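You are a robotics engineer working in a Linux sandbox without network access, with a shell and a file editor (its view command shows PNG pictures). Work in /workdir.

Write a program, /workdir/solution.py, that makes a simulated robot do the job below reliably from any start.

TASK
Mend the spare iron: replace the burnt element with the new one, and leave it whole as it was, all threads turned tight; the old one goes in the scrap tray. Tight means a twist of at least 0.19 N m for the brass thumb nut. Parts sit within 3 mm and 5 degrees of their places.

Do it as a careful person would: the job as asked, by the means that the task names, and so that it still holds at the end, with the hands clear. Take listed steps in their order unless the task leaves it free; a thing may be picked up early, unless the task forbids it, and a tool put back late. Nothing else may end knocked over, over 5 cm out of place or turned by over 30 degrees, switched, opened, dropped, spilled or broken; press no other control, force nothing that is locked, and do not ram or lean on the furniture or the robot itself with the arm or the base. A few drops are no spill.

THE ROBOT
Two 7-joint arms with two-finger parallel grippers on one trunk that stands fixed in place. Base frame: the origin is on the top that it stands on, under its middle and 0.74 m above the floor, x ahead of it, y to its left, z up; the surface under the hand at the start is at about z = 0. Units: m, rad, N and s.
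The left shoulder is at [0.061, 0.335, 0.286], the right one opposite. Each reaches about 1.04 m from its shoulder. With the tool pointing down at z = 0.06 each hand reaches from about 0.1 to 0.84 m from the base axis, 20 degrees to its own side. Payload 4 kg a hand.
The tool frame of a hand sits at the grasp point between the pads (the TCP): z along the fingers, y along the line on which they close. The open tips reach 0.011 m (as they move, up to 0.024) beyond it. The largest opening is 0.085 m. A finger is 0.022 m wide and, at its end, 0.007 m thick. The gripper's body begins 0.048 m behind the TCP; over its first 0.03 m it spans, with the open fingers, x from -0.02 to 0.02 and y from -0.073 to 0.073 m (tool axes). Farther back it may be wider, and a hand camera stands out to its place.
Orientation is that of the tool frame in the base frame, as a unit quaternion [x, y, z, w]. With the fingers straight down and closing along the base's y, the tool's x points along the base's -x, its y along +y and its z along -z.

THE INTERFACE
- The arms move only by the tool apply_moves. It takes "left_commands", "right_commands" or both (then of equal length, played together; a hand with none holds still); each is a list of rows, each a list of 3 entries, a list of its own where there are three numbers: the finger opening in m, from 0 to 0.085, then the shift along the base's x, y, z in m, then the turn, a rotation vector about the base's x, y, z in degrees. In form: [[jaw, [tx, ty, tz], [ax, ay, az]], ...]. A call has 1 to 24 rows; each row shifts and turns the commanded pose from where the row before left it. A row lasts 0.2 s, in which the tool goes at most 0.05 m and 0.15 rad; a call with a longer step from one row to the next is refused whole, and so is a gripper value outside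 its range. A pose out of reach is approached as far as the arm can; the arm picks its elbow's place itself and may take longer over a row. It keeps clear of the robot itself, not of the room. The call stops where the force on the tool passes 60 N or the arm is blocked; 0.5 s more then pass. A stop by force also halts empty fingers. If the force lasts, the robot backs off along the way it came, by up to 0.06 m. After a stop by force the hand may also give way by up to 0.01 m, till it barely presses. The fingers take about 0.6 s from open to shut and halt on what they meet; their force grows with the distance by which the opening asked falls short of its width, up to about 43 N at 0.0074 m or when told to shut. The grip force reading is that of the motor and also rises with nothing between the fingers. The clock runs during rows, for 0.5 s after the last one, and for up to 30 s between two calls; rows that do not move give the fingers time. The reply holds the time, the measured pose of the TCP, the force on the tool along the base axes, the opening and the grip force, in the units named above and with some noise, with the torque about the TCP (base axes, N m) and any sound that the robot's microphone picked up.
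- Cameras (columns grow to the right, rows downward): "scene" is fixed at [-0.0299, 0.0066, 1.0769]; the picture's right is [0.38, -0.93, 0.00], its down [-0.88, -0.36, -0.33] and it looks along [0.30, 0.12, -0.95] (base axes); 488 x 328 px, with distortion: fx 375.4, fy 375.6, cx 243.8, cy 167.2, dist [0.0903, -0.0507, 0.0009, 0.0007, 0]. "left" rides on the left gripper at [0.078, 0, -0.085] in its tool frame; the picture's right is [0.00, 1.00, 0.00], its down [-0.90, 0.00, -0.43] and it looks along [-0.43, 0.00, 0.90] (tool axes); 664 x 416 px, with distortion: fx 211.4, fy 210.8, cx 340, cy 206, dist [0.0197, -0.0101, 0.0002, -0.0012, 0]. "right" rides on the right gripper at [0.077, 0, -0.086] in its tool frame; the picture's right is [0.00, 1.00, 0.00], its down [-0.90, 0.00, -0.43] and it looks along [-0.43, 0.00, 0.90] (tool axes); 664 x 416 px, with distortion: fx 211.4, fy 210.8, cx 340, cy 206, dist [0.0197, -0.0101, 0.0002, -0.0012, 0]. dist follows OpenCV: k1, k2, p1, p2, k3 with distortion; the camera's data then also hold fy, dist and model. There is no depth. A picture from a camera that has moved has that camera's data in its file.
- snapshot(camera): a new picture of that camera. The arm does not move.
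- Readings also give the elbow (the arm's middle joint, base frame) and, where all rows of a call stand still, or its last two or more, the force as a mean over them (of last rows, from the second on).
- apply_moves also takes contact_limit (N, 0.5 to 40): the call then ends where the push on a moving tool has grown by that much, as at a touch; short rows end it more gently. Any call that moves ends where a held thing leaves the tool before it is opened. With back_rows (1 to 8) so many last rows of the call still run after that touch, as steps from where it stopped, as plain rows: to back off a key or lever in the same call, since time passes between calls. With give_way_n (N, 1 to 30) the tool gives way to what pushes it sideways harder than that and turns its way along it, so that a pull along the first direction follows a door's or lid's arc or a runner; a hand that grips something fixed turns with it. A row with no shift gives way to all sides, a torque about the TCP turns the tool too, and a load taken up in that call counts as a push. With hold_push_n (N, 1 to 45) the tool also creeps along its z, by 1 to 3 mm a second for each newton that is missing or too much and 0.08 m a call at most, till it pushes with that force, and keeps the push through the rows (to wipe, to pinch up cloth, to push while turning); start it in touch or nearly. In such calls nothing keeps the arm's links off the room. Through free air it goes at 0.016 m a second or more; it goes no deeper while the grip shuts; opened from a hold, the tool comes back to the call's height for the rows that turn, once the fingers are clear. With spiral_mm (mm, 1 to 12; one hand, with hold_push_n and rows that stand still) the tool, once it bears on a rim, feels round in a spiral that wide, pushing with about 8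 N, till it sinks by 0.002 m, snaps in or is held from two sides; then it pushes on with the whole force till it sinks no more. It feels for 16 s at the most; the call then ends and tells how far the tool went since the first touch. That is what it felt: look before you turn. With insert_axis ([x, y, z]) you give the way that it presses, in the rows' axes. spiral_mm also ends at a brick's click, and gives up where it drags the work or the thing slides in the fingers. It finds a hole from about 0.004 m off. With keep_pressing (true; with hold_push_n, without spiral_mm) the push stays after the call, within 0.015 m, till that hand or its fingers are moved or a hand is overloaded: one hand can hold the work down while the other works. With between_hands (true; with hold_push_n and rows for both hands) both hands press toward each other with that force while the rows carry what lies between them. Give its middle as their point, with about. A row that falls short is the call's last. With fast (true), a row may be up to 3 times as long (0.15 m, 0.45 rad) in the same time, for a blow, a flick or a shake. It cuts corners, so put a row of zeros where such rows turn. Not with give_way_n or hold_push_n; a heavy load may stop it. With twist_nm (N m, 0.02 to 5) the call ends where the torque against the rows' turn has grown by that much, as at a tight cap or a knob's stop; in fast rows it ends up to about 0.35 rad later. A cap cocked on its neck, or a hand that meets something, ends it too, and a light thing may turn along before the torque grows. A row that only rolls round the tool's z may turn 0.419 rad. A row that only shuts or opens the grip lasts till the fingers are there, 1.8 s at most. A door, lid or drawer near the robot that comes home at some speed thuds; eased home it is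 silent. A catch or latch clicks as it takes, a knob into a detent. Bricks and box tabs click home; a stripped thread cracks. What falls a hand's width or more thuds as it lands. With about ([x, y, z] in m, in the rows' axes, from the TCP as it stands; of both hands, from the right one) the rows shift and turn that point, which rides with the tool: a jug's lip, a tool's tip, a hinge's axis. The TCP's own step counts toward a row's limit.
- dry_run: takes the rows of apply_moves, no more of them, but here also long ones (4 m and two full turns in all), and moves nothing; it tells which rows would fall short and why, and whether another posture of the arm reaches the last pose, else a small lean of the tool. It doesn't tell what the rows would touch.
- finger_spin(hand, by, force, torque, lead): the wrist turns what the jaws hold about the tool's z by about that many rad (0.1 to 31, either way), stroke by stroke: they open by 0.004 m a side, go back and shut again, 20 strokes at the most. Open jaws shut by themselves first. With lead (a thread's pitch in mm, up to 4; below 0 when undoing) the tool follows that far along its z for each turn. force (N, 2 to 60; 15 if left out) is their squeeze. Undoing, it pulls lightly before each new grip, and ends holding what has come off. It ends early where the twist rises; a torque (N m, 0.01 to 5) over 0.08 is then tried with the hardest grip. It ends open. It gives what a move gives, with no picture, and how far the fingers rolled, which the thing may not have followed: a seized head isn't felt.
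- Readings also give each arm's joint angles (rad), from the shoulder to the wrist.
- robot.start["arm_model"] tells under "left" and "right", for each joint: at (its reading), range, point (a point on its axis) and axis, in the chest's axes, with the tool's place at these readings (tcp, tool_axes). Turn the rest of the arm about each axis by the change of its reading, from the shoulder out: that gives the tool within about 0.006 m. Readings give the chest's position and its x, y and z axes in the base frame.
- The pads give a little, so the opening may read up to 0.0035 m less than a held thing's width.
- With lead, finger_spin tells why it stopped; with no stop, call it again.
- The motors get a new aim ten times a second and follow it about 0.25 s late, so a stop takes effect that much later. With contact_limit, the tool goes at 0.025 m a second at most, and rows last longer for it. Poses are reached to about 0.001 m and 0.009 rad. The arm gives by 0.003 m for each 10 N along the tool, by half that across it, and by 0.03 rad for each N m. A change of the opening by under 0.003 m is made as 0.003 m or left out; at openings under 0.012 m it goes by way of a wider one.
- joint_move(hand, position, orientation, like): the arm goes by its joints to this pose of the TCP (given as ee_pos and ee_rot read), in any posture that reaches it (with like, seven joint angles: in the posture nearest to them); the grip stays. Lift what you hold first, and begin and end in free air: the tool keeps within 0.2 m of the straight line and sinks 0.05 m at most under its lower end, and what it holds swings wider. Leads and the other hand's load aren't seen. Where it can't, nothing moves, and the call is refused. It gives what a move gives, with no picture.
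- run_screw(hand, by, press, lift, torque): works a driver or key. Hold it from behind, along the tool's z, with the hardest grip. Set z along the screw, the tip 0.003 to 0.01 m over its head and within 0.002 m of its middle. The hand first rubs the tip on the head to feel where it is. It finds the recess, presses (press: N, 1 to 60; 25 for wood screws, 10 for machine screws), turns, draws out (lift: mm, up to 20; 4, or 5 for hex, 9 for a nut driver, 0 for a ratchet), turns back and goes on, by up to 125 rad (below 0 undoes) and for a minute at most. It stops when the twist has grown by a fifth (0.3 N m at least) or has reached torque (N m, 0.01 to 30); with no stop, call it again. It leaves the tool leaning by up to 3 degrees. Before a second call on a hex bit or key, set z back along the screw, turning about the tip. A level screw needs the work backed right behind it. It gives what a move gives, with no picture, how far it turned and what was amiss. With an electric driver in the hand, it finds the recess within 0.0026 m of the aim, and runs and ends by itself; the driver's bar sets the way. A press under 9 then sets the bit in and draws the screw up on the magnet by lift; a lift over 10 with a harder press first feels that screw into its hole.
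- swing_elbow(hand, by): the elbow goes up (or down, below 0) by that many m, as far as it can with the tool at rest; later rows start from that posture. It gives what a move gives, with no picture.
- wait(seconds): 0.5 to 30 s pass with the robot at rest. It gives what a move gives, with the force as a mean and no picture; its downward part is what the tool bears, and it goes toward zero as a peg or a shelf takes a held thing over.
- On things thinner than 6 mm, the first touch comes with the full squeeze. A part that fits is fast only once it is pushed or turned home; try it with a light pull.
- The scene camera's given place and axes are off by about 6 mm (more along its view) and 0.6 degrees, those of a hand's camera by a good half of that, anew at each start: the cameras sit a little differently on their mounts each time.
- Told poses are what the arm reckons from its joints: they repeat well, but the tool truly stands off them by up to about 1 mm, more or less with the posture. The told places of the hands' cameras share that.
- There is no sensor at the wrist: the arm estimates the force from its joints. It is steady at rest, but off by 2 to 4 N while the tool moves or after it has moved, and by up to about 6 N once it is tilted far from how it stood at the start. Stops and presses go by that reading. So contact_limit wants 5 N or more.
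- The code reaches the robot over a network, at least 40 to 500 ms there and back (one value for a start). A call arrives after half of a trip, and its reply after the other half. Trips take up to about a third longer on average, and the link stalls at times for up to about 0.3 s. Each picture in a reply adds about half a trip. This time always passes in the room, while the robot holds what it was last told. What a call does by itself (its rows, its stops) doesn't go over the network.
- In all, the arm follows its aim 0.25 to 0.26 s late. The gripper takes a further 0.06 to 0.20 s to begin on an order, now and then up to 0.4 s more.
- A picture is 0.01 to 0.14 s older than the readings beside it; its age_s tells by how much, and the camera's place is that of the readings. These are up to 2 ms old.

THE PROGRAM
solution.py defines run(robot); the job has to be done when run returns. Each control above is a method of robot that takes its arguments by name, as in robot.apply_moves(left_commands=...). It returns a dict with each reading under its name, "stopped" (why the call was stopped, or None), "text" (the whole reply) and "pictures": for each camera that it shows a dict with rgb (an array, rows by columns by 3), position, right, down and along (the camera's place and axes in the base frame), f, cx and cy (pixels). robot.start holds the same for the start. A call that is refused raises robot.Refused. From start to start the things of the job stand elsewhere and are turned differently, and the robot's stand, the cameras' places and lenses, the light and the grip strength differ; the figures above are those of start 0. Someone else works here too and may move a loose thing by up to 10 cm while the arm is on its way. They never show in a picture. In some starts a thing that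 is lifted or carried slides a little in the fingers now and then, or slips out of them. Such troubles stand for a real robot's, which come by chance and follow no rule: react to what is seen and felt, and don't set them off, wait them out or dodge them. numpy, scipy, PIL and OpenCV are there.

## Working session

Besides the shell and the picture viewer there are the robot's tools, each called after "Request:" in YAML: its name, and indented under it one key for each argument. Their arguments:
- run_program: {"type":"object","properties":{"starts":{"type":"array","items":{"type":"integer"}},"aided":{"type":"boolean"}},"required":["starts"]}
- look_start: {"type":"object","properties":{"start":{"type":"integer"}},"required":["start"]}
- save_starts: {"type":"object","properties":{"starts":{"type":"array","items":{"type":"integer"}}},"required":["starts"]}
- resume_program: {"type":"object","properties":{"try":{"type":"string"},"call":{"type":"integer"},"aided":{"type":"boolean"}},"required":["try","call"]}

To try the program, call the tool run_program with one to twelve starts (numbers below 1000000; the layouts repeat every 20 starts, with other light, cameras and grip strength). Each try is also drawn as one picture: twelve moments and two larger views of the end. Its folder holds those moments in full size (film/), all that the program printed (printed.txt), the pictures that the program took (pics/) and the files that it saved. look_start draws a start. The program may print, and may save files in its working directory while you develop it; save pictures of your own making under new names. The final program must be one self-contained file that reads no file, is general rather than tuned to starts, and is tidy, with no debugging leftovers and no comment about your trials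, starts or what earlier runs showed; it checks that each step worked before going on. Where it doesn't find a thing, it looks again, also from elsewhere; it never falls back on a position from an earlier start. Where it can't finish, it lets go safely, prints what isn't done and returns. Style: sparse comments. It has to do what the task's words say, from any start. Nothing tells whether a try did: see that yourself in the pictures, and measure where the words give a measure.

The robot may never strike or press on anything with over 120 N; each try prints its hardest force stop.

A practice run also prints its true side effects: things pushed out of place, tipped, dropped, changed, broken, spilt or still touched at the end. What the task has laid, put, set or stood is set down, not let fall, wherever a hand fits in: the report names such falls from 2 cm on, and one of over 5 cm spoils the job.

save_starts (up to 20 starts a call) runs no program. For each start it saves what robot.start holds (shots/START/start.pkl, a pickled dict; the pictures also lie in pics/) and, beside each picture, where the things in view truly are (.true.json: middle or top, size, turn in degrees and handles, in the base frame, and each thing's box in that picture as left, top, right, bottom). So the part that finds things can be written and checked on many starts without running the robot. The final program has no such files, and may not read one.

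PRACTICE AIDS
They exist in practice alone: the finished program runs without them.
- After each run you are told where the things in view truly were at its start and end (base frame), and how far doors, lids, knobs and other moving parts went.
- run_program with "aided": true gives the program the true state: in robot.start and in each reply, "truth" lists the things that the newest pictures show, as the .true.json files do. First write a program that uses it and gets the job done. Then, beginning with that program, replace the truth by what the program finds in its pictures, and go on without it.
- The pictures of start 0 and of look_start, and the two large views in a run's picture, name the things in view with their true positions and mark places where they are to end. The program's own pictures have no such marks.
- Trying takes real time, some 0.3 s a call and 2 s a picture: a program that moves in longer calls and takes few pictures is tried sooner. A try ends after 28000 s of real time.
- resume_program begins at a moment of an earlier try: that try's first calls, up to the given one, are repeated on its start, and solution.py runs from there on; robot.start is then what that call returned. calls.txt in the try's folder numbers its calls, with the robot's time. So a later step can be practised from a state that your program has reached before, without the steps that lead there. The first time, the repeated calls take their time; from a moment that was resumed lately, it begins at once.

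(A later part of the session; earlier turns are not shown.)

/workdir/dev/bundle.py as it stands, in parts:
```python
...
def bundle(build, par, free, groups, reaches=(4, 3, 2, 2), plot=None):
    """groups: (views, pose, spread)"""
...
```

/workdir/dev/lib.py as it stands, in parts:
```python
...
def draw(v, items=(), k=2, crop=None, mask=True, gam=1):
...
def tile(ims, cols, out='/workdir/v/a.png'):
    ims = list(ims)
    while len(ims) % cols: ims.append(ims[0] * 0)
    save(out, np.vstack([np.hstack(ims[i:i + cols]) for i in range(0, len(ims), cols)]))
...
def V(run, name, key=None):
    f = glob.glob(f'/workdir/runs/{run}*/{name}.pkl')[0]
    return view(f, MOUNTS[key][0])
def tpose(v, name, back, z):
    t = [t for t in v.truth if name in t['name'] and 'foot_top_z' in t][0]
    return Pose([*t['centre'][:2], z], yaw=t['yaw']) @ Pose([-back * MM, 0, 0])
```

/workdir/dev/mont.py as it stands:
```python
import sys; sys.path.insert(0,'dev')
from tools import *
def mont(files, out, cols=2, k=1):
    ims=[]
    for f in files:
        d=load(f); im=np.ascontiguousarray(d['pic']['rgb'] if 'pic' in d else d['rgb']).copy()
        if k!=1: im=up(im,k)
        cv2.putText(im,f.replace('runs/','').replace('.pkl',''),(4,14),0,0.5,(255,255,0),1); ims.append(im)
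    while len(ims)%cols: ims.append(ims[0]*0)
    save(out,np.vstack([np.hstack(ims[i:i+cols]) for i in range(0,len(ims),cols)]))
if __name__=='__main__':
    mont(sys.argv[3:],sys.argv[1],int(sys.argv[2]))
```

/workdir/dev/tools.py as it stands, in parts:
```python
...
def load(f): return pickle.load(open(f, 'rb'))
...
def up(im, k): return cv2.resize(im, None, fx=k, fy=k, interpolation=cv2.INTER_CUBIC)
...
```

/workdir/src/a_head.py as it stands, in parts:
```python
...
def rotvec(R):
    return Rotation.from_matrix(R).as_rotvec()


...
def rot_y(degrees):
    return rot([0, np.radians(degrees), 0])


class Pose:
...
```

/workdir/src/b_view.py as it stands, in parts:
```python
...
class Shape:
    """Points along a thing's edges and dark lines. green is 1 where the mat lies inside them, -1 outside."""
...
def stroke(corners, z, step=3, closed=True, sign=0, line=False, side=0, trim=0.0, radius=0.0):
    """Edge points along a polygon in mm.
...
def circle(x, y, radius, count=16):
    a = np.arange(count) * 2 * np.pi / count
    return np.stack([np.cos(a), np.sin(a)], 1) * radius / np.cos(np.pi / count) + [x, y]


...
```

```bash
cd /workdir; python -c "
import pickle,numpy as np
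d=pickle.load(open('shots/4/start.pkl','rb'))
print(d.keys()); print(d['arm_model']); print({k:(v if k!='rgb' else v.shape) for k,v in d['pictures']['scene'].items()})
"; cat dev/m1.py | head -60; python - <<'E'
import json,glob
for s in range(20):
    T=json.load(open(glob.glob(f'/workdir/shots/{s}/pics/*scene.true.json')[0]))['things']
    print(s,[(t['name'].split()[-1],(t.get('centre') or t.get('top'))[:2],t['yaw']) for t in T if t['name'].split()[-1] in('element','tray','mat','leaflet') ], [t['name'] for t in T if t['name'].split()[-1] not in('element','tray','mat','leaflet','nut','cover','soleplate')])
E
```

```text
dict_keys(['stopped', 'text', 'time', 'left_ee_pos', 'left_ee_rot', 'left_wrist_force', 'left_ft_torque', 'left_grip_width', 'left_finger_force', 'left_joint angles', 'left_elbow', 'right_ee_pos', 'right_ee_rot', 'right_wrist_force', 'right_ft_torque', 'right_grip_width', 'right_finger_force', 'right_joint angles', 'right_elbow', 'chest position', 'chest axes', 'pictures', 'arm_model'])
{'left': {'at': [2.01882, -0.75206, 1.25542, 1.71967, 0.71192, 1.67203, 2.35829], 'range': [[-3.05433, 3.05433], [-2.19911, 2.19911], [-3.05433, 3.05433], [0.03491, 2.53073], [-3.05433, 3.05433], [-2.04204, 2.04204], [-3.05433, 3.05433]], 'point': [[0.06, 0.33, -0.1283], [0.0648, 0.3277, 0.0], [0.1329, 0.4544, 0.1537], [0.1914, 0.5808, 0.3115], [0.3349, 0.4317, 0.3367], [0.4097, 0.3573, 0.3475], [0.4096, 0.3573, 0.18]], 'axis': [[0.0, 0.0, -1.0], [0.9013, -0.4333, 0.0], [0.296, 0.6157, 0.7303], [0.5804, 0.4913, -0.6494], [0.7064, -0.7005, 0.1013], [0.7041, 0.7101, 0.0007], [0.0006, 0.0003, -1.0]], 'slides': [False, False, False, False, False, False, False], 'tcp': [0.4097, 0.3573, 0.038], 'tool_axes': [[-1.0, -0.0021, -0.0006], [-0.0021, 1.0, 0.0003], [0.0006, 0.0003, -1.0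]]}, 'right': {'at': [0.366, 0.4667, -0.3639, 1.41127, 0.1672, 1.29381, 2.4021], 'range': [[-3.05433, 3.05433], [-2.19911, 2.19911], [-3.05433, 3.05433], [0.03491, 2.53073], [-3.05433, 3.05433], [-2.04204, 2.04204], [-3.05433, 3.05433]], 'point': [[0.06, -0.33, -0.1283], [0.0619, -0.335, 0.0], [0.1526, -0.3071, 0.1879], [0.2369, -0.2684, 0.3768], [0.381, -0.1283, 0.3209], [0.4561, -0.0595, 0.2919], [0.456, -0.0593, 0.1245]], 'axis': [[0.0, 0.0, 1.0], [-0.3579, 0.9337, 0.0], [-0.4201, -0.161, -0.8931], [-0.6314, 0.7588, 0.1602], [-0.7103, -0.6487, 0.2733], [-0.6743, 0.7384, 0.0002], [0.0, -0.0002, 1.0]], 'slides': [False, False, False, False, False, False, False], 'tcp': [0.456, -0.0593, -0.0176], 'tool_axes': [[-1.0, -0.0007, 0.0], [-0.0007, 1.0, 0.0002], [0.0, 0.0002, -1.0]]}}
{'position': array([-0.1062,  0.1268,  1.1094]), 'right': array([-0.0777, -0.997 ,  0.    ]), 'down': array([-0.9347,  0.0728, -0.348 ]), 'along': array([ 0.347 , -0.027 , -0.9375]), 'f': 437.5, 'cx': 243.8, 'cy': 167.2, 'fy': 437.8, 'dist': array([ 0.0903, -0.0507,  0.0009,  0.0007,  0.    ]), 'model': 'radial', 'age_s': 0.104, 'rgb': (328, 488, 3)}
import sys; sys.path.insert(0,'dev')
from cal1 import *
Lf = [f'runs/003_start0/{n}.pkl' for n in ('top180','side0')] + [f'runs/009_start0/{n}.pkl' for n in ('c_pre','c_table','p0','p1','p2','p3','p4')] + [f'runs/010_start0/{n}.pkl' for n in ('cv0','cv1','cv2','cv3','b0','b1','s0','s1','s2','s3','pl_table')]
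c = calib(Lf); np.save('dev/cL0.npy', c)
Rf = [f'runs/002_start0/{n}.pkl' for n in ('iron0','iron1','iron2','el0','el1')] + [f'runs/003_start0/{n}.pkl' for n in ('n0','n1','n2')] + [f'runs/010_start0/{n}.pkl' for n in ('ne0','ne1','ne3')]
cr = calib(Rf); np.save('dev/cR0.npy', cr)
a = np.radians(-9); ex = np.array([np.cos(a), np.sin(a), 0]); ey = np.array([np.sin(a), -np.cos(a), 0])
out = []
for n in ('ne1', 'ne3'):
    p = corr(load(f'runs/010_start0/{n}.pkl')['pic'], cr)
    out.append(grid(rect(p, [0.344, -0.241, 0.003], ex, ey, 0.24, 0.11, 0.00016), 0.24, 0.11, 0.00016))
save('v/a.png', np.vstack(out))
0 [('element', [0.344, -0.241], -9.0), ('tray', [0.261, 0.416], -71.0), ('leaflet', [0.615, 0.121], -92.0), ('tray', [0.261, 0.416], -71.0), ('mat', [0.28, 0.07], -90.0)] []
1 [('element', [0.312, -0.454], -21.0), ('tray', [0.295, 0.229], -107.0), ('leaflet', [0.63, -0.148], -91.0), ('mat', [0.28, -0.13], -90.0)] []
2 [('element', [0.224, -0.479], -149.0), ('tray', [0.266, 0.213], -104.0), ('leaflet', [0.574, -0.162], -90.0), ('mat', [0.23, -0.13], -90.0)] []
3 [('element', [0.276, -0.294], -106.0), ('tray', [0.286, 0.432], -73.0), ('mat', [0.28, 0.07], -90.0), ('leaflet', [0.618, 0.107], -91.0), ('tray', [0.286, 0.432], -73.0)] []
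4 [('element', [0.352, -0.299], -27.0), ('tray', [0.252, 0.43], -76.0), ('leaflet', [0.622, 0.043], -90.0), ('mat', [0.28, 0.07], -90.0), ('tray', [0.252, 0.43], -76.0)] []
5 [('element', [0.298, -0.265], 122.0), ('tray', [0.294, 0.345], -89.0), ('leaflet', [0.626, 0.058], -89.0), ('mat', [0.28, 0.02], -90.0), ('tray', [0.294, 0.345], -89.0)] []
6 [('element', [0.268, -0.319], 139.0), ('tray', [0.333, 0.321], -76.0), ('leaflet', [0.626, -0.069], -90.0), ('tray', [0.333, 0.321], -76.0), ('mat', [0.28, -0.03], -90.0)] []
7 [('element', [0.306, -0.262], -12.0), ('tray', [0.252, 0.375], -107.0), ('leaflet', [0.568, -0.008], -91.0), ('tray', [0.252, 0.375], -107.0), ('mat', [0.23, 0.02], -90.0)] []
8 [('element', [0.273, -0.459], -43.0), ('tray', [0.233, 0.227], -85.0), ('leaflet', [0.574, -0.13], -90.0), ('mat', [0.23, -0.13], -90.0), ('tray', [0.233, 0.227], -85.0)] []
9 [('element', [0.318, -0.365], -45.0), ('tray', [0.311, 0.262], -82.0), ('leaflet', [0.615, -0.101], -87.0), ('tray', [0.311, 0.262], -82.0), ('mat', [0.28, -0.08], -90.0)] []
10 [('element', [0.255, -0.323], -143.0), ('tray', [0.269, 0.326], -96.0), ('leaflet', [0.626, -0.024], -89.0), ('tray', [0.269, 0.326], -96.0), ('mat', [0.28, -0.03], -90.0)] []
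11 [('element', [0.26, -0.255], -108.0), ('tray', [0.277, 0.432], -74.0), ('leaflet', [0.573, 0.081], -92.0), ('mat', [0.23, 0.07], -90.0), ('tray', [0.277, 0.432], -74.0)] []
12 [('element', [0.308, -0.253], -152.0), ('tray', [0.28, 0.394], -70.0), ('leaflet', [0.617, 0.065], -94.0), ('tray', [0.28, 0.394], -70.0), ('mat', [0.28, 0.07], -90.0)] []
13 [('element', [0.309, -0.385], -94.0), ('tray', [0.309, 0.318], -102.0), ('leaflet', [0.626, 0.02], -91.0), ('tray', [0.309, 0.318], -102.0), ('mat', [0.28, -0.03], -90.0)] []
14 [('element', [0.309, -0.29], -19.0), ('tray', [0.269, 0.343], -101.0), ('leaflet', [0.618, -0.003], -89.0), ('mat', [0.28, 0.02], -90.0), ('tray', [0.269, 0.343], -101.0)] []
15 [('element', [0.3, -0.294], -26.0), ('tray', [0.318, 0.307], -105.0), ('leaflet', [0.62, -0.03], -90.0), ('mat', [0.28, -0.03], -90.0), ('tray', [0.318, 0.307], -105.0)] []
16 [('element', [0.273, -0.253], 41.0), ('tray', [0.316, 0.377], -105.0), ('leaflet', [0.628, 0.04], -91.0), ('mat', [0.28, 0.02], -90.0), ('tray', [0.316, 0.377], -105.0)] []
17 [('element', [0.269, -0.318], 150.0), ('tray', [0.3, 0.282], -83.0), ('tray', [0.3, 0.282], -83.0), ('leaflet', [0.633, -0.059], -90.0), ('mat', [0.28, -0.03], -90.0)] []
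18 [('element', [0.268, -0.281], -153.0), ('tray', [0.264, 0.429], -80.0), ('mat', [0.28, 0.07], -90.0), ('leaflet', [0.62, 0.077], -93.0), ('tray', [0.264, 0.429], -80.0)] []
19 [('element', [0.322, -0.356], 17.0), ('tray', [0.263, 0.325], -99.0), ('leaflet', [0.616, -0.015], -87.0), ('tray', [0.263, 0.325], -99.0), ('mat', [0.28, -0.03], -90.0)] []
```

View /workdir/v/scenes_a.png

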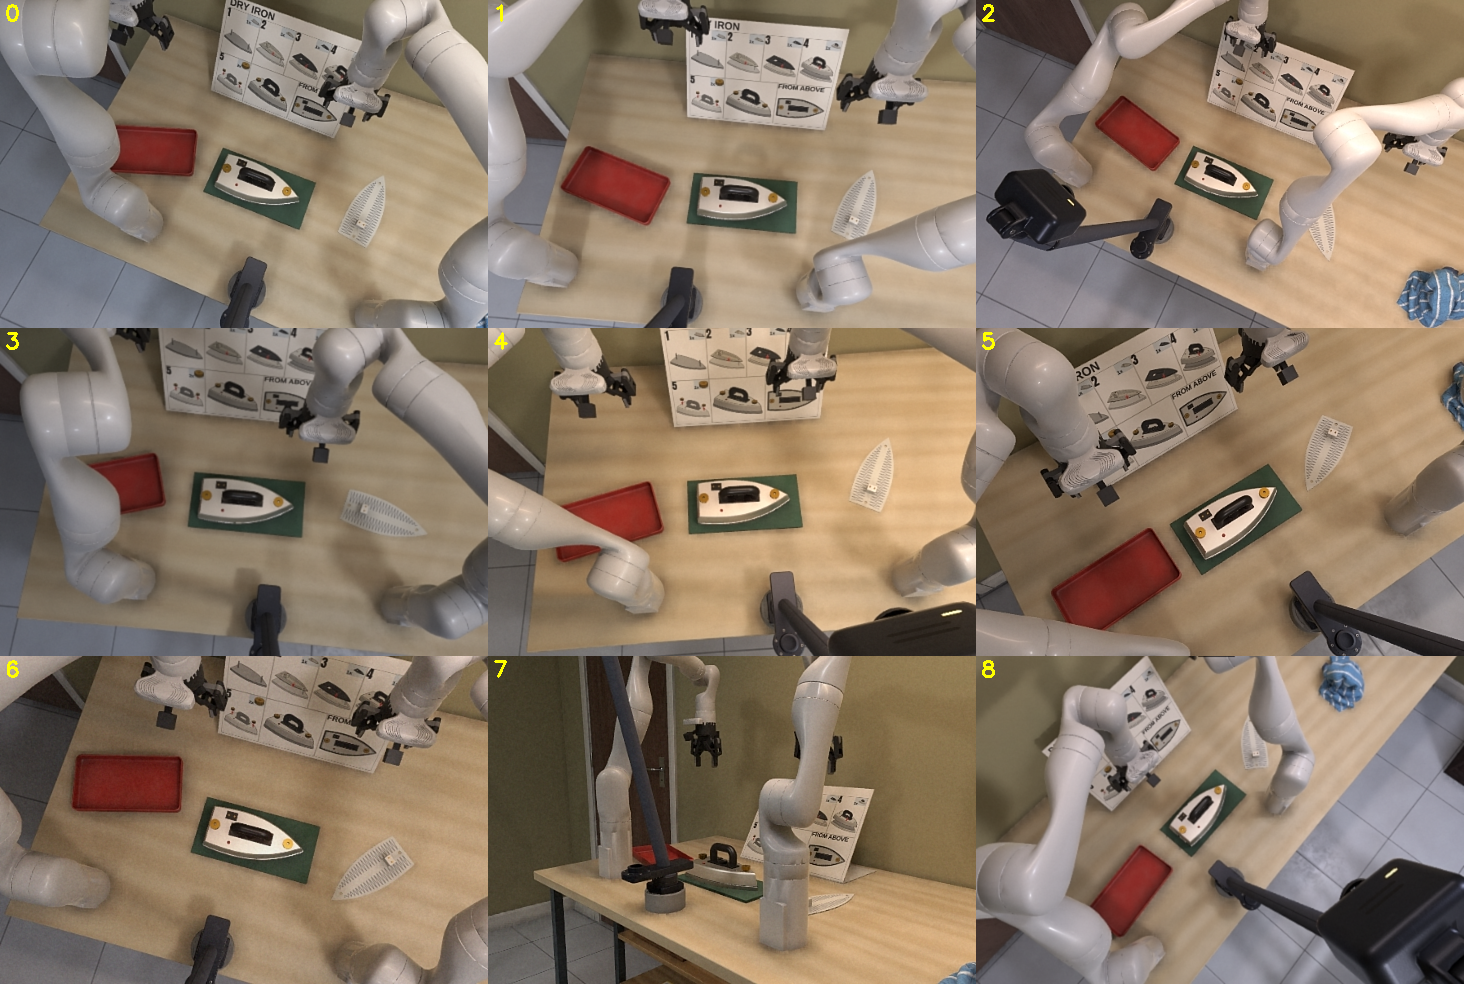

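```bash
cd /workdir; python dev/mont.py v/a.png 3 runs/011_start{1,2,3,5,7,8}/{L_park,R_park}.pkl
```

```text
(no output)
```

View /workdir/v/a.png

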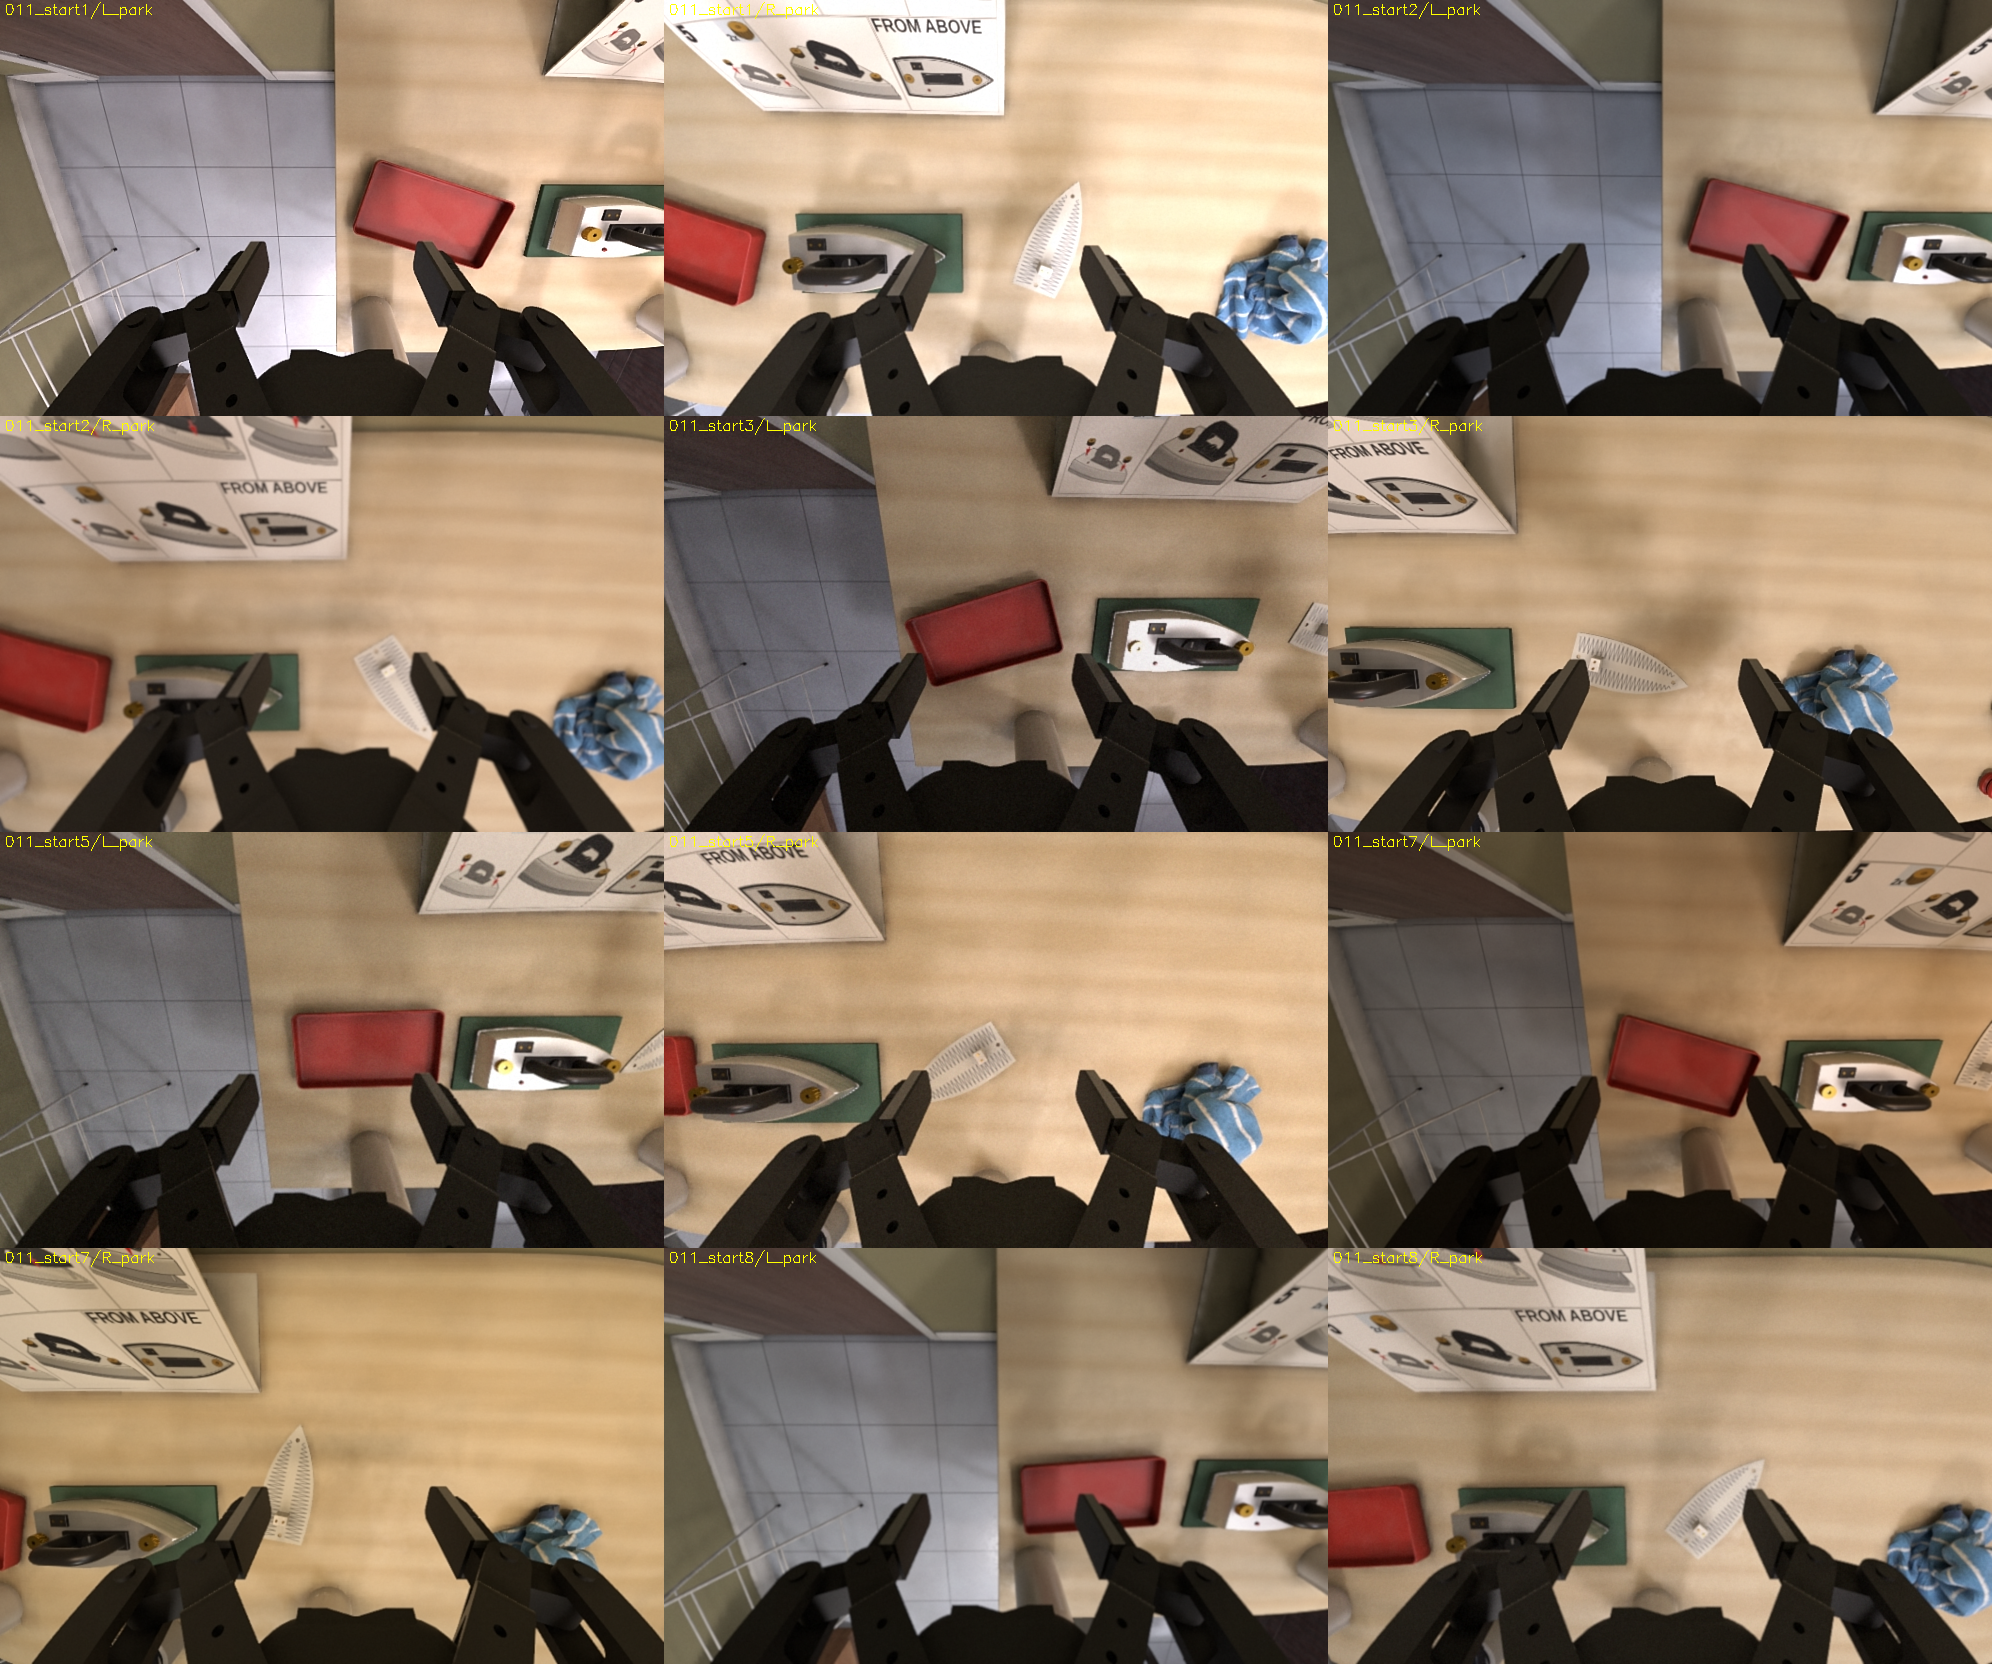

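```bash
cd /workdir; cat > src/c_parts.py <<'E'


# ---------------------------------------------------------------- the parts
# In mm from the heel hole, x toward the nose, z up from the underside.

SPAN = 181
HOLES = np.array([[0, 0, 0], [SPAN * MM, 0, 0]])
MAT_TOP, SOLE_TOP, STUD_TOP, TRAY_FLOOR = 0.0082, 0.0202, 0.067, 0.004
NUT_HEIGHT, NUT_WIDTH = 0.014, 0.024


def half_width(x, heel, tip, half):
    widest = heel + 0.3 * (tip - heel)
    back = np.clip(widest - x, 0, None) / (widest - heel)
    front = np.clip(x - widest, 0, None) / (tip - widest)
    return half * (1 - 0.1 * back ** 2 - front ** 2.2)


def outline(heel, tip, half, cut=0):
    x = np.linspace(heel, tip - cut, 41)
    y = half_width(x, heel, tip, half)
    return list(zip(x, -y))[:-1] + list(zip(x, y))[::-1]


def wires(side):
    k = np.arange(47)
    x = -5.07 + 4.01 * k
    corners = np.stack([x, side * np.where(k % 2, 7.7, half_width(x, *SHEET) - 4.3)], 1)
    return [stroke(run, 3, step=4, closed=False, line=True, trim=0.25) for run in (corners[:7], corners[15:])]


def holes(radius, z):
    return [stroke(circle(x, 0, radius, 12), z, side=1) for x in (0, SPAN)]


def studs(low):
    return [stroke([(x, 0, a), (x, 0, b)], 0, step=2, closed=False, radius=3)
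            for x in (0, SPAN) for a, b in ((low, 45), (45, low))]


SHEET = (-12, 210, 47.5)
E
cat > dev/t1.py <<'E'
exec(open('dev/lib.py').read())
ims=[]
for n in ('c_grip','c_up3','c_away','c_table'):
    v=V('009',n,'0L'); ims.append(up(v.rgb[10:330,235:445],4))
tile(ims,2)
E
python dev/t1.py
```

```text
(no output)
```

View /workdir/v/a.png

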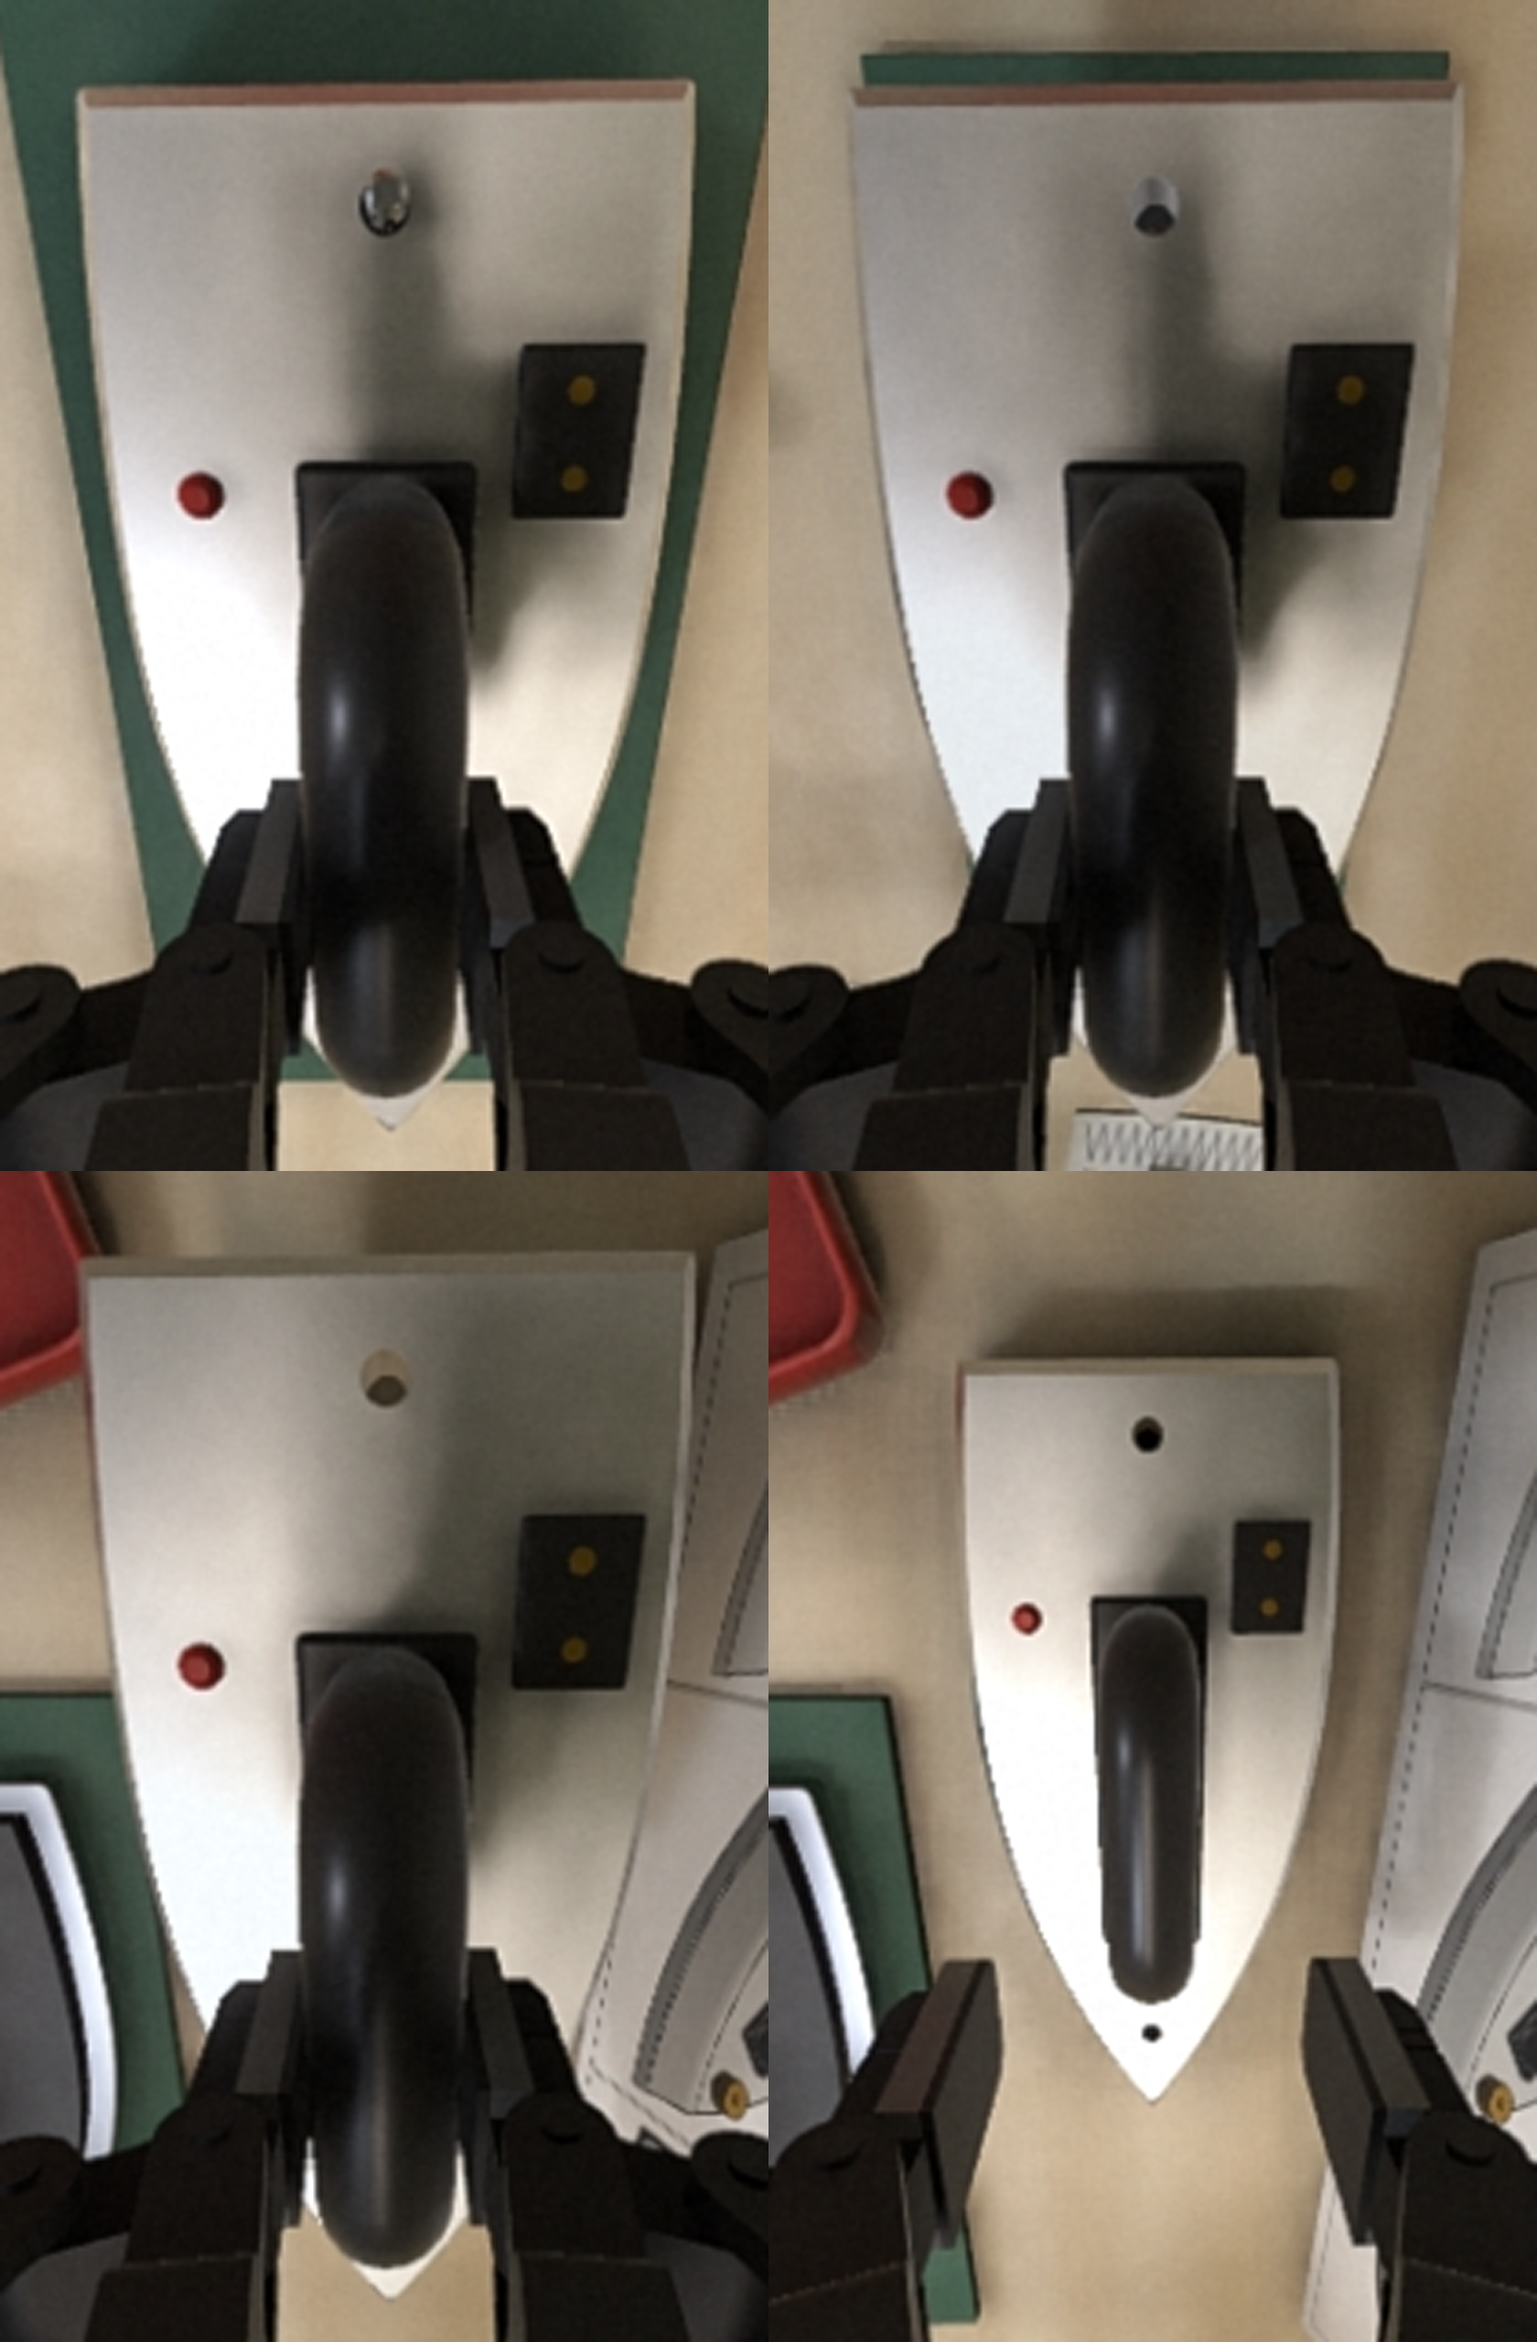

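```bash
cd /workdir; cat > dev/t2.py <<'E'
exec(open('dev/bundle.py').read())
def ball(x, z, radius, a0, a1, n):
    out=[]
    for a in np.radians(np.linspace(a0,a1,n)):
        d=np.array([np.cos(a),np.sin(a),0])*.01; c=np.array([x,0,z])
        out.append(stroke([c-d,c+d],0,closed=False,radius=radius,sign=1))
    return out
def build(q, held=False):
    top=outline(q['heel'],q['tip'],q['half']); low=outline(q['heel2'],q['tip2'],q['half2'])
    S=[stroke(top,36,step=4), stroke([top[-1],top[0]],36,step=3,closed=False), stroke(low[-12:]+low[:12],q['z2'],step=4,closed=False,side=1)]
    S=[stroke(top[12:-12],36,step=4,closed=False,side=1), stroke([top[-1],top[0]],36,step=3,closed=False), stroke(low[-14:]+low[:14],q['z2'],step=4,closed=False,side=1)]
    for b,h in ((box(q['sx0'],q['sx1'],q['sy0'],q['sy1']),q['sh']),):
        S+=[stroke(b,36+h,step=2,sign=1,side=1,trim=.1),stroke(b,36,step=2,sign=1,side=-1,trim=.1)]
    b=[(48,q['by']),(q['bx'],q['by']),(q['bx'],-q['by']),(48,-q['by'])]
    S+=[stroke(b,36+q['bh'],step=2,sign=1,side=1,trim=.1,closed=False),stroke(b,36,step=2,sign=1,side=-1,trim=.1,closed=False)]
    S+=[stroke(circle(q['lx'],q['ly'],q['lr'],12),q['lz'])]
    S+=[stroke(circle(x,q['dy'],q['dr'],6),q['dz'],sign=-1) for x in (q['dx0'],q['dx1'])]
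    if held:
        S+=ball(q['hx'],80,q['hr'],15,165,11)
        S+=[stroke([(a,0,q['hz']),(b,0,q['hz'])],0,closed=False,radius=q['hr'],sign=1) for a,b in ((68,82),(82,68))]
        S+=[stroke(circle(0,0,3.7,12),36)]
    else: S+=[stroke(circle(x,0,3.7,12),36) for x in (0,181)]
    return Shape(*S)
par=dict(heel=-12.2,tip=212,half=47.5,heel2=-15.5,tip2=215,half2=50,z2=33,sx0=19.1,sx1=47.2,sy0=21.9,sy1=42,sh=2.8,bx=37.1,by=15.9,bh=3.4,lx=43.1,ly=-33,lr=4.1,lz=37,dy=32,dr=1.8,dz=39.5,dx0=26.1,dx1=40.1,hx=123,hr=11.9,hz=85)
if __name__=='__main__':
    P=[3,3,.01,.01,.01,2]
    cv=[V('010',n,'0L') for n in ('cv0','cv1','cv2','cv3')]+[V('009','c_table','0L')]
    on=[V('009','c_pre','0L'),V('009','c_grip','0L'),V('007','cover0','0L'),V('007','cover1','0L')]
    g=[(cv,tpose(cv[0],'cover',101,0),P),(on,Pose([.28,.173,.022],yaw=-90),P)]
    q,sh,poses=bundle(build,par,[k for k in par if k[0]!='h' or k[:2] in('he','ha')],g,(5,4,3,2,2))
    ims=[draw(v,[(sh,p)],k=2) for gg,p in zip(g,poses) for v in gg[0]]
    tile(ims[:6],2)
    v=on[1]; print(v.name)
    rel=v.tool.inv()@poses[1]; print(rel.p*1e3,np.degrees(rotvec(rel.R@rot_y(180))))
    q2,sh2,p2=bundle(lambda q:build(q,True),q,['hx','hr','hz'],[([v],poses[1],[.1,.1,.05,.05,.05,.05])],(5,4,3,2,2))
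    ims=[]
    for n in ('c_grip','c_up0','c_up3','c_away'):
        v=V('009',n,'0L'); p,met,vis=fit([v],sh2,v.tool@rel,[2,2,2,2,2,2],(3,2,2))
        d=(v.tool@rel).inv()@p; print(n,(d.at(HOLES+[0,0,.036])-HOLES-[0,0,.036]).ravel()*1e3,np.degrees(rotvec(d.R)),round(met,2),round(vis,2))
        ims.append(draw(v,[(sh2,p)],k=3,crop=(235,10,445,330)))
    tile(ims,4,'v/b.png')
E
python dev/t2.py
```

```text
Traceback (most recent call last):
  File "/workdir/dev/t2.py", line 30, in <module>
    q,sh,poses=bundle(build,par,[k for k in par if k[0]!='h' or k[:2] in('he','ha')],g,(5,4,3,2,2))
               ~~~~~~^^^^^^^^^^^^^^^^^^^^^^^^^^^^^^^^^^^^^^^^^^^^^^^^^^^^^^^^^^^^^^^^^^^^^^^^^^^^^^
  File "<string>", line 12, in bundle
  File "/workdir/dev/t2.py", line 9, in build
    top=outline(q['heel'],q['tip'],q['half']); low=outline(q['heel2'],q['tip2'],q['half2'])
  File "<string>", line 7, in outline
TypeError: half_width() missing 3 required positional arguments: 'half', 'taper', and 'power'
```

View /workdir/v/b.png

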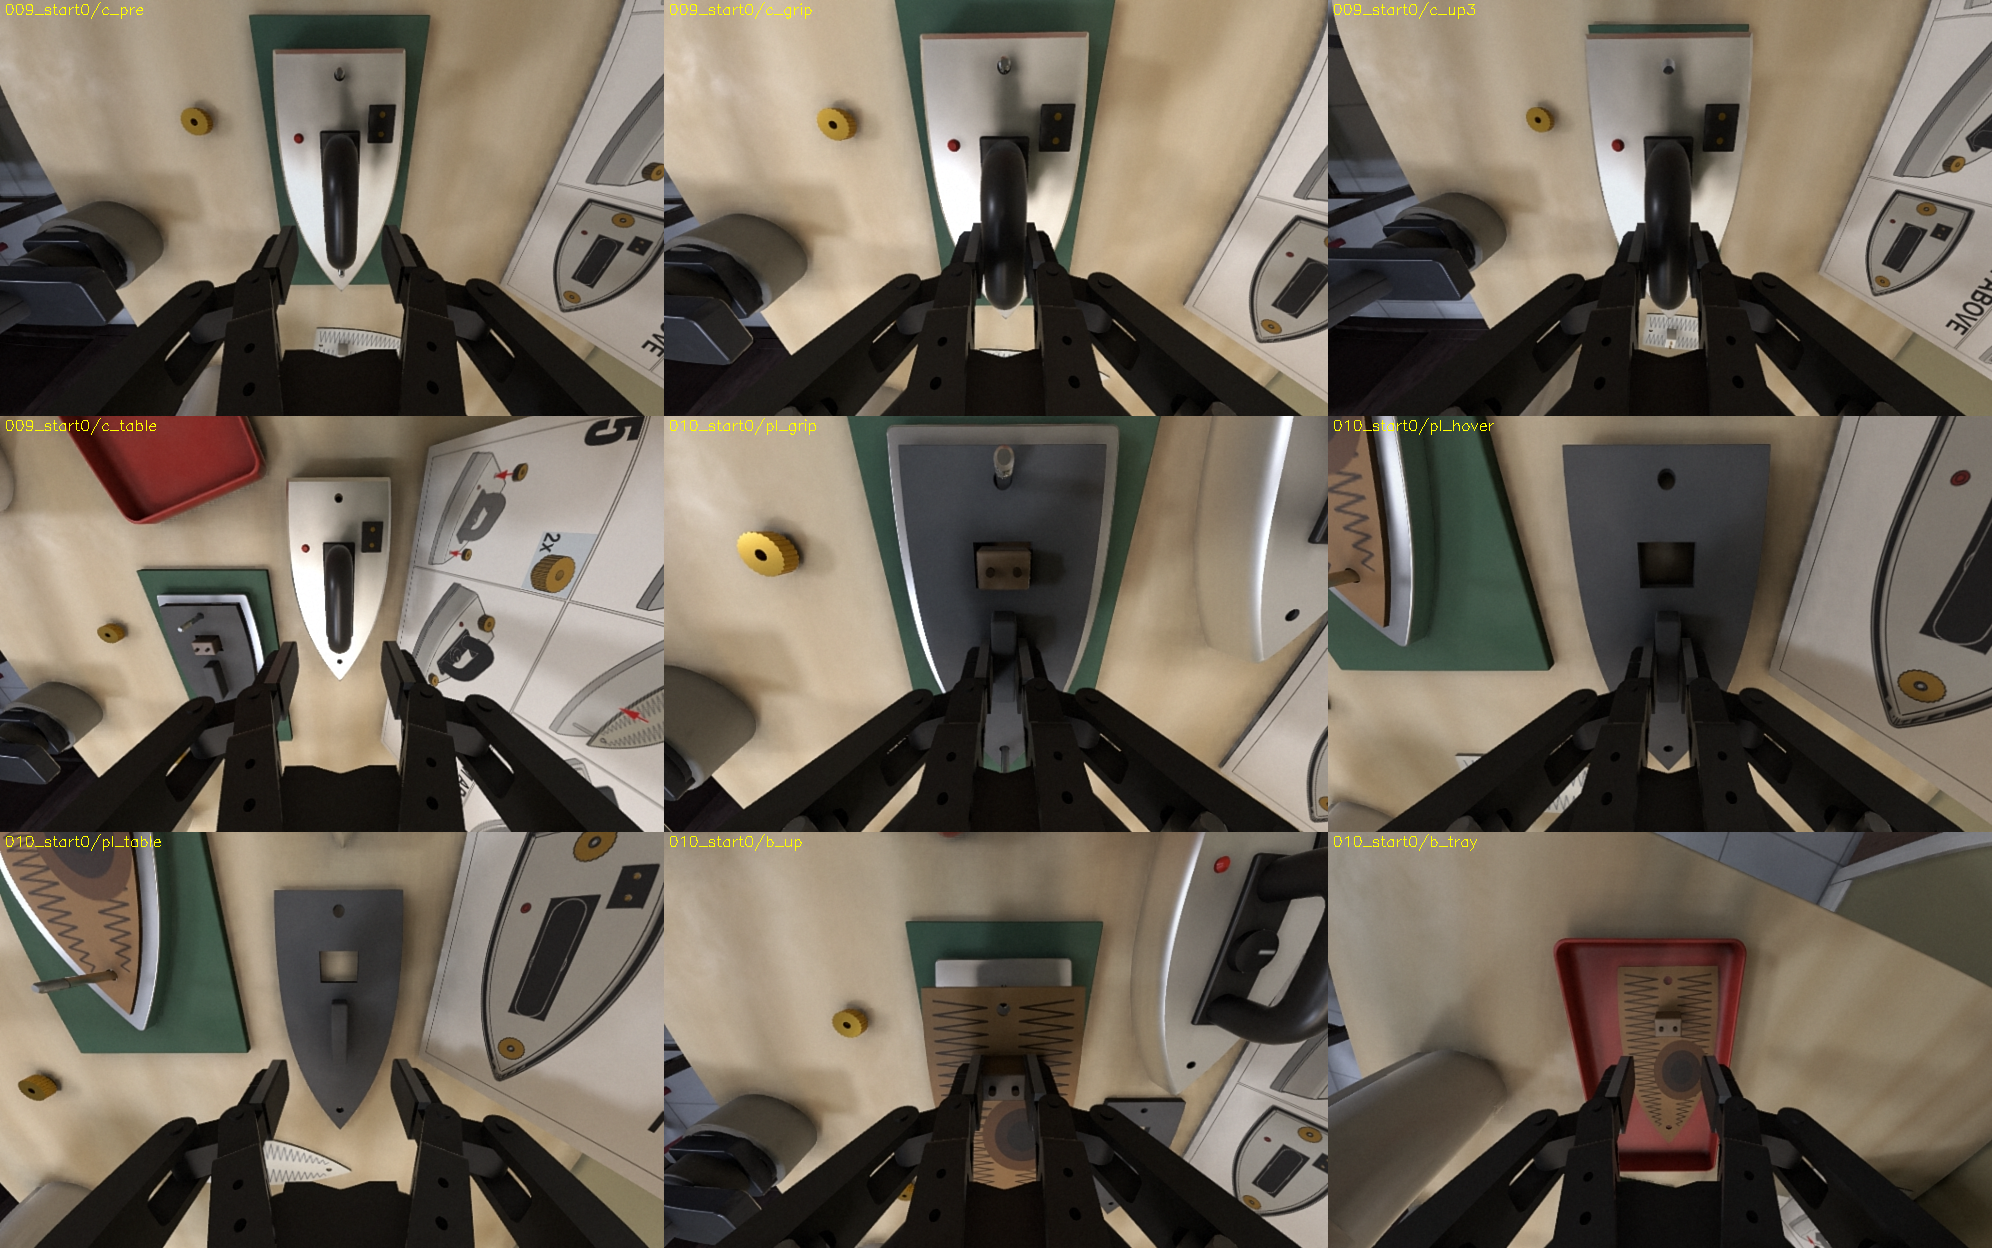

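```bash
cd /workdir; sed -i '2,8d' dev/bundle.py; head -4 dev/bundle.py; python dev/t2.py
```

```text
exec(open('/workdir/dev/lib.py').read())
def bundle(build, par, free, groups, reaches=(4, 3, 2, 2), plot=None):
    """groups: (views, pose, spread)"""
    par = dict(par); names = [n for n in par if n in free] if free else list(par)
{'heel': -12.43, 'tip': 211.88, 'half': 47.5, 'heel2': -15.97, 'tip2': 215.03, 'half2': 51.15, 'z2': 31.44, 'sx0': 18.88, 'sx1': 47.01, 'sy0': 21.9, 'sy1': 42.02, 'sh': 2.52, 'bx': 36.95, 'by': 15.94, 'bh': 2.82, 'lx': 42.89, 'ly': -32.96, 'lr': 4.08, 'lz': 35.94, 'dy': 32.01, 'dr': 1.78, 'dz': 39.55, 'dx0': 25.92, 'dx1': 39.92, 'hx': 123.0, 'hr': 11.9, 'hz': 85.0}
  d [-0.15  1.21 -0.  ] [0.   0.   0.17]  cv0 260 0.14| cv1 260 0.20| cv2 246 0.38| cv3 220 0.39| c_table 260 0.40|
  d [1.71 0.79 0.  ] [ 0.   -0.    0.51]  c_pre 257 0.13| c_grip 232 0.33| cover0 260 0.29| cover1 260 0.16|
/workdir/runs/009_start0/c_grip.pkl
[90.316  2.003 92.761] [-0.406  0.079 -0.347]
{'heel': -12.43, 'tip': 211.88, 'half': 47.5, 'heel2': -15.97, 'tip2': 215.03, 'half2': 51.15, 'z2': 31.44, 'sx0': 18.88, 'sx1': 47.01, 'sy0': 21.9, 'sy1': 42.02, 'sh': 2.52, 'bx': 36.95, 'by': 15.94, 'bh': 2.82, 'lx': 42.89, 'ly': -32.96, 'lr': 4.08, 'lz': 35.94, 'dy': 32.01, 'dr': 1.78, 'dz': 39.55, 'dx0': 25.92, 'dx1': 39.92, 'hx': 122.49, 'hr': 12.19, 'hz': 85.11}
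  d [0.03 0.08 0.01] [-0.   -0.01  0.02]  c_grip 232 0.27|
c_grip [-0.015  0.143 -0.175 -0.015 -0.087  0.323] [ 1.02  -0.158 -0.072] 0.91 0.71
c_up0 [-0.531 -0.639 -0.025 -0.531 -0.522  0.116] [ 0.808 -0.045  0.037] 0.91 0.71
c_up3 [-0.09  -0.06   0.258 -0.091 -0.613 -0.26 ] [ 0.762  0.163 -0.176] 0.92 0.71
c_away [-0.046 -0.303  0.239 -0.047 -0.397 -0.343] [ 0.79   0.184 -0.031] 0.93 0.71
```

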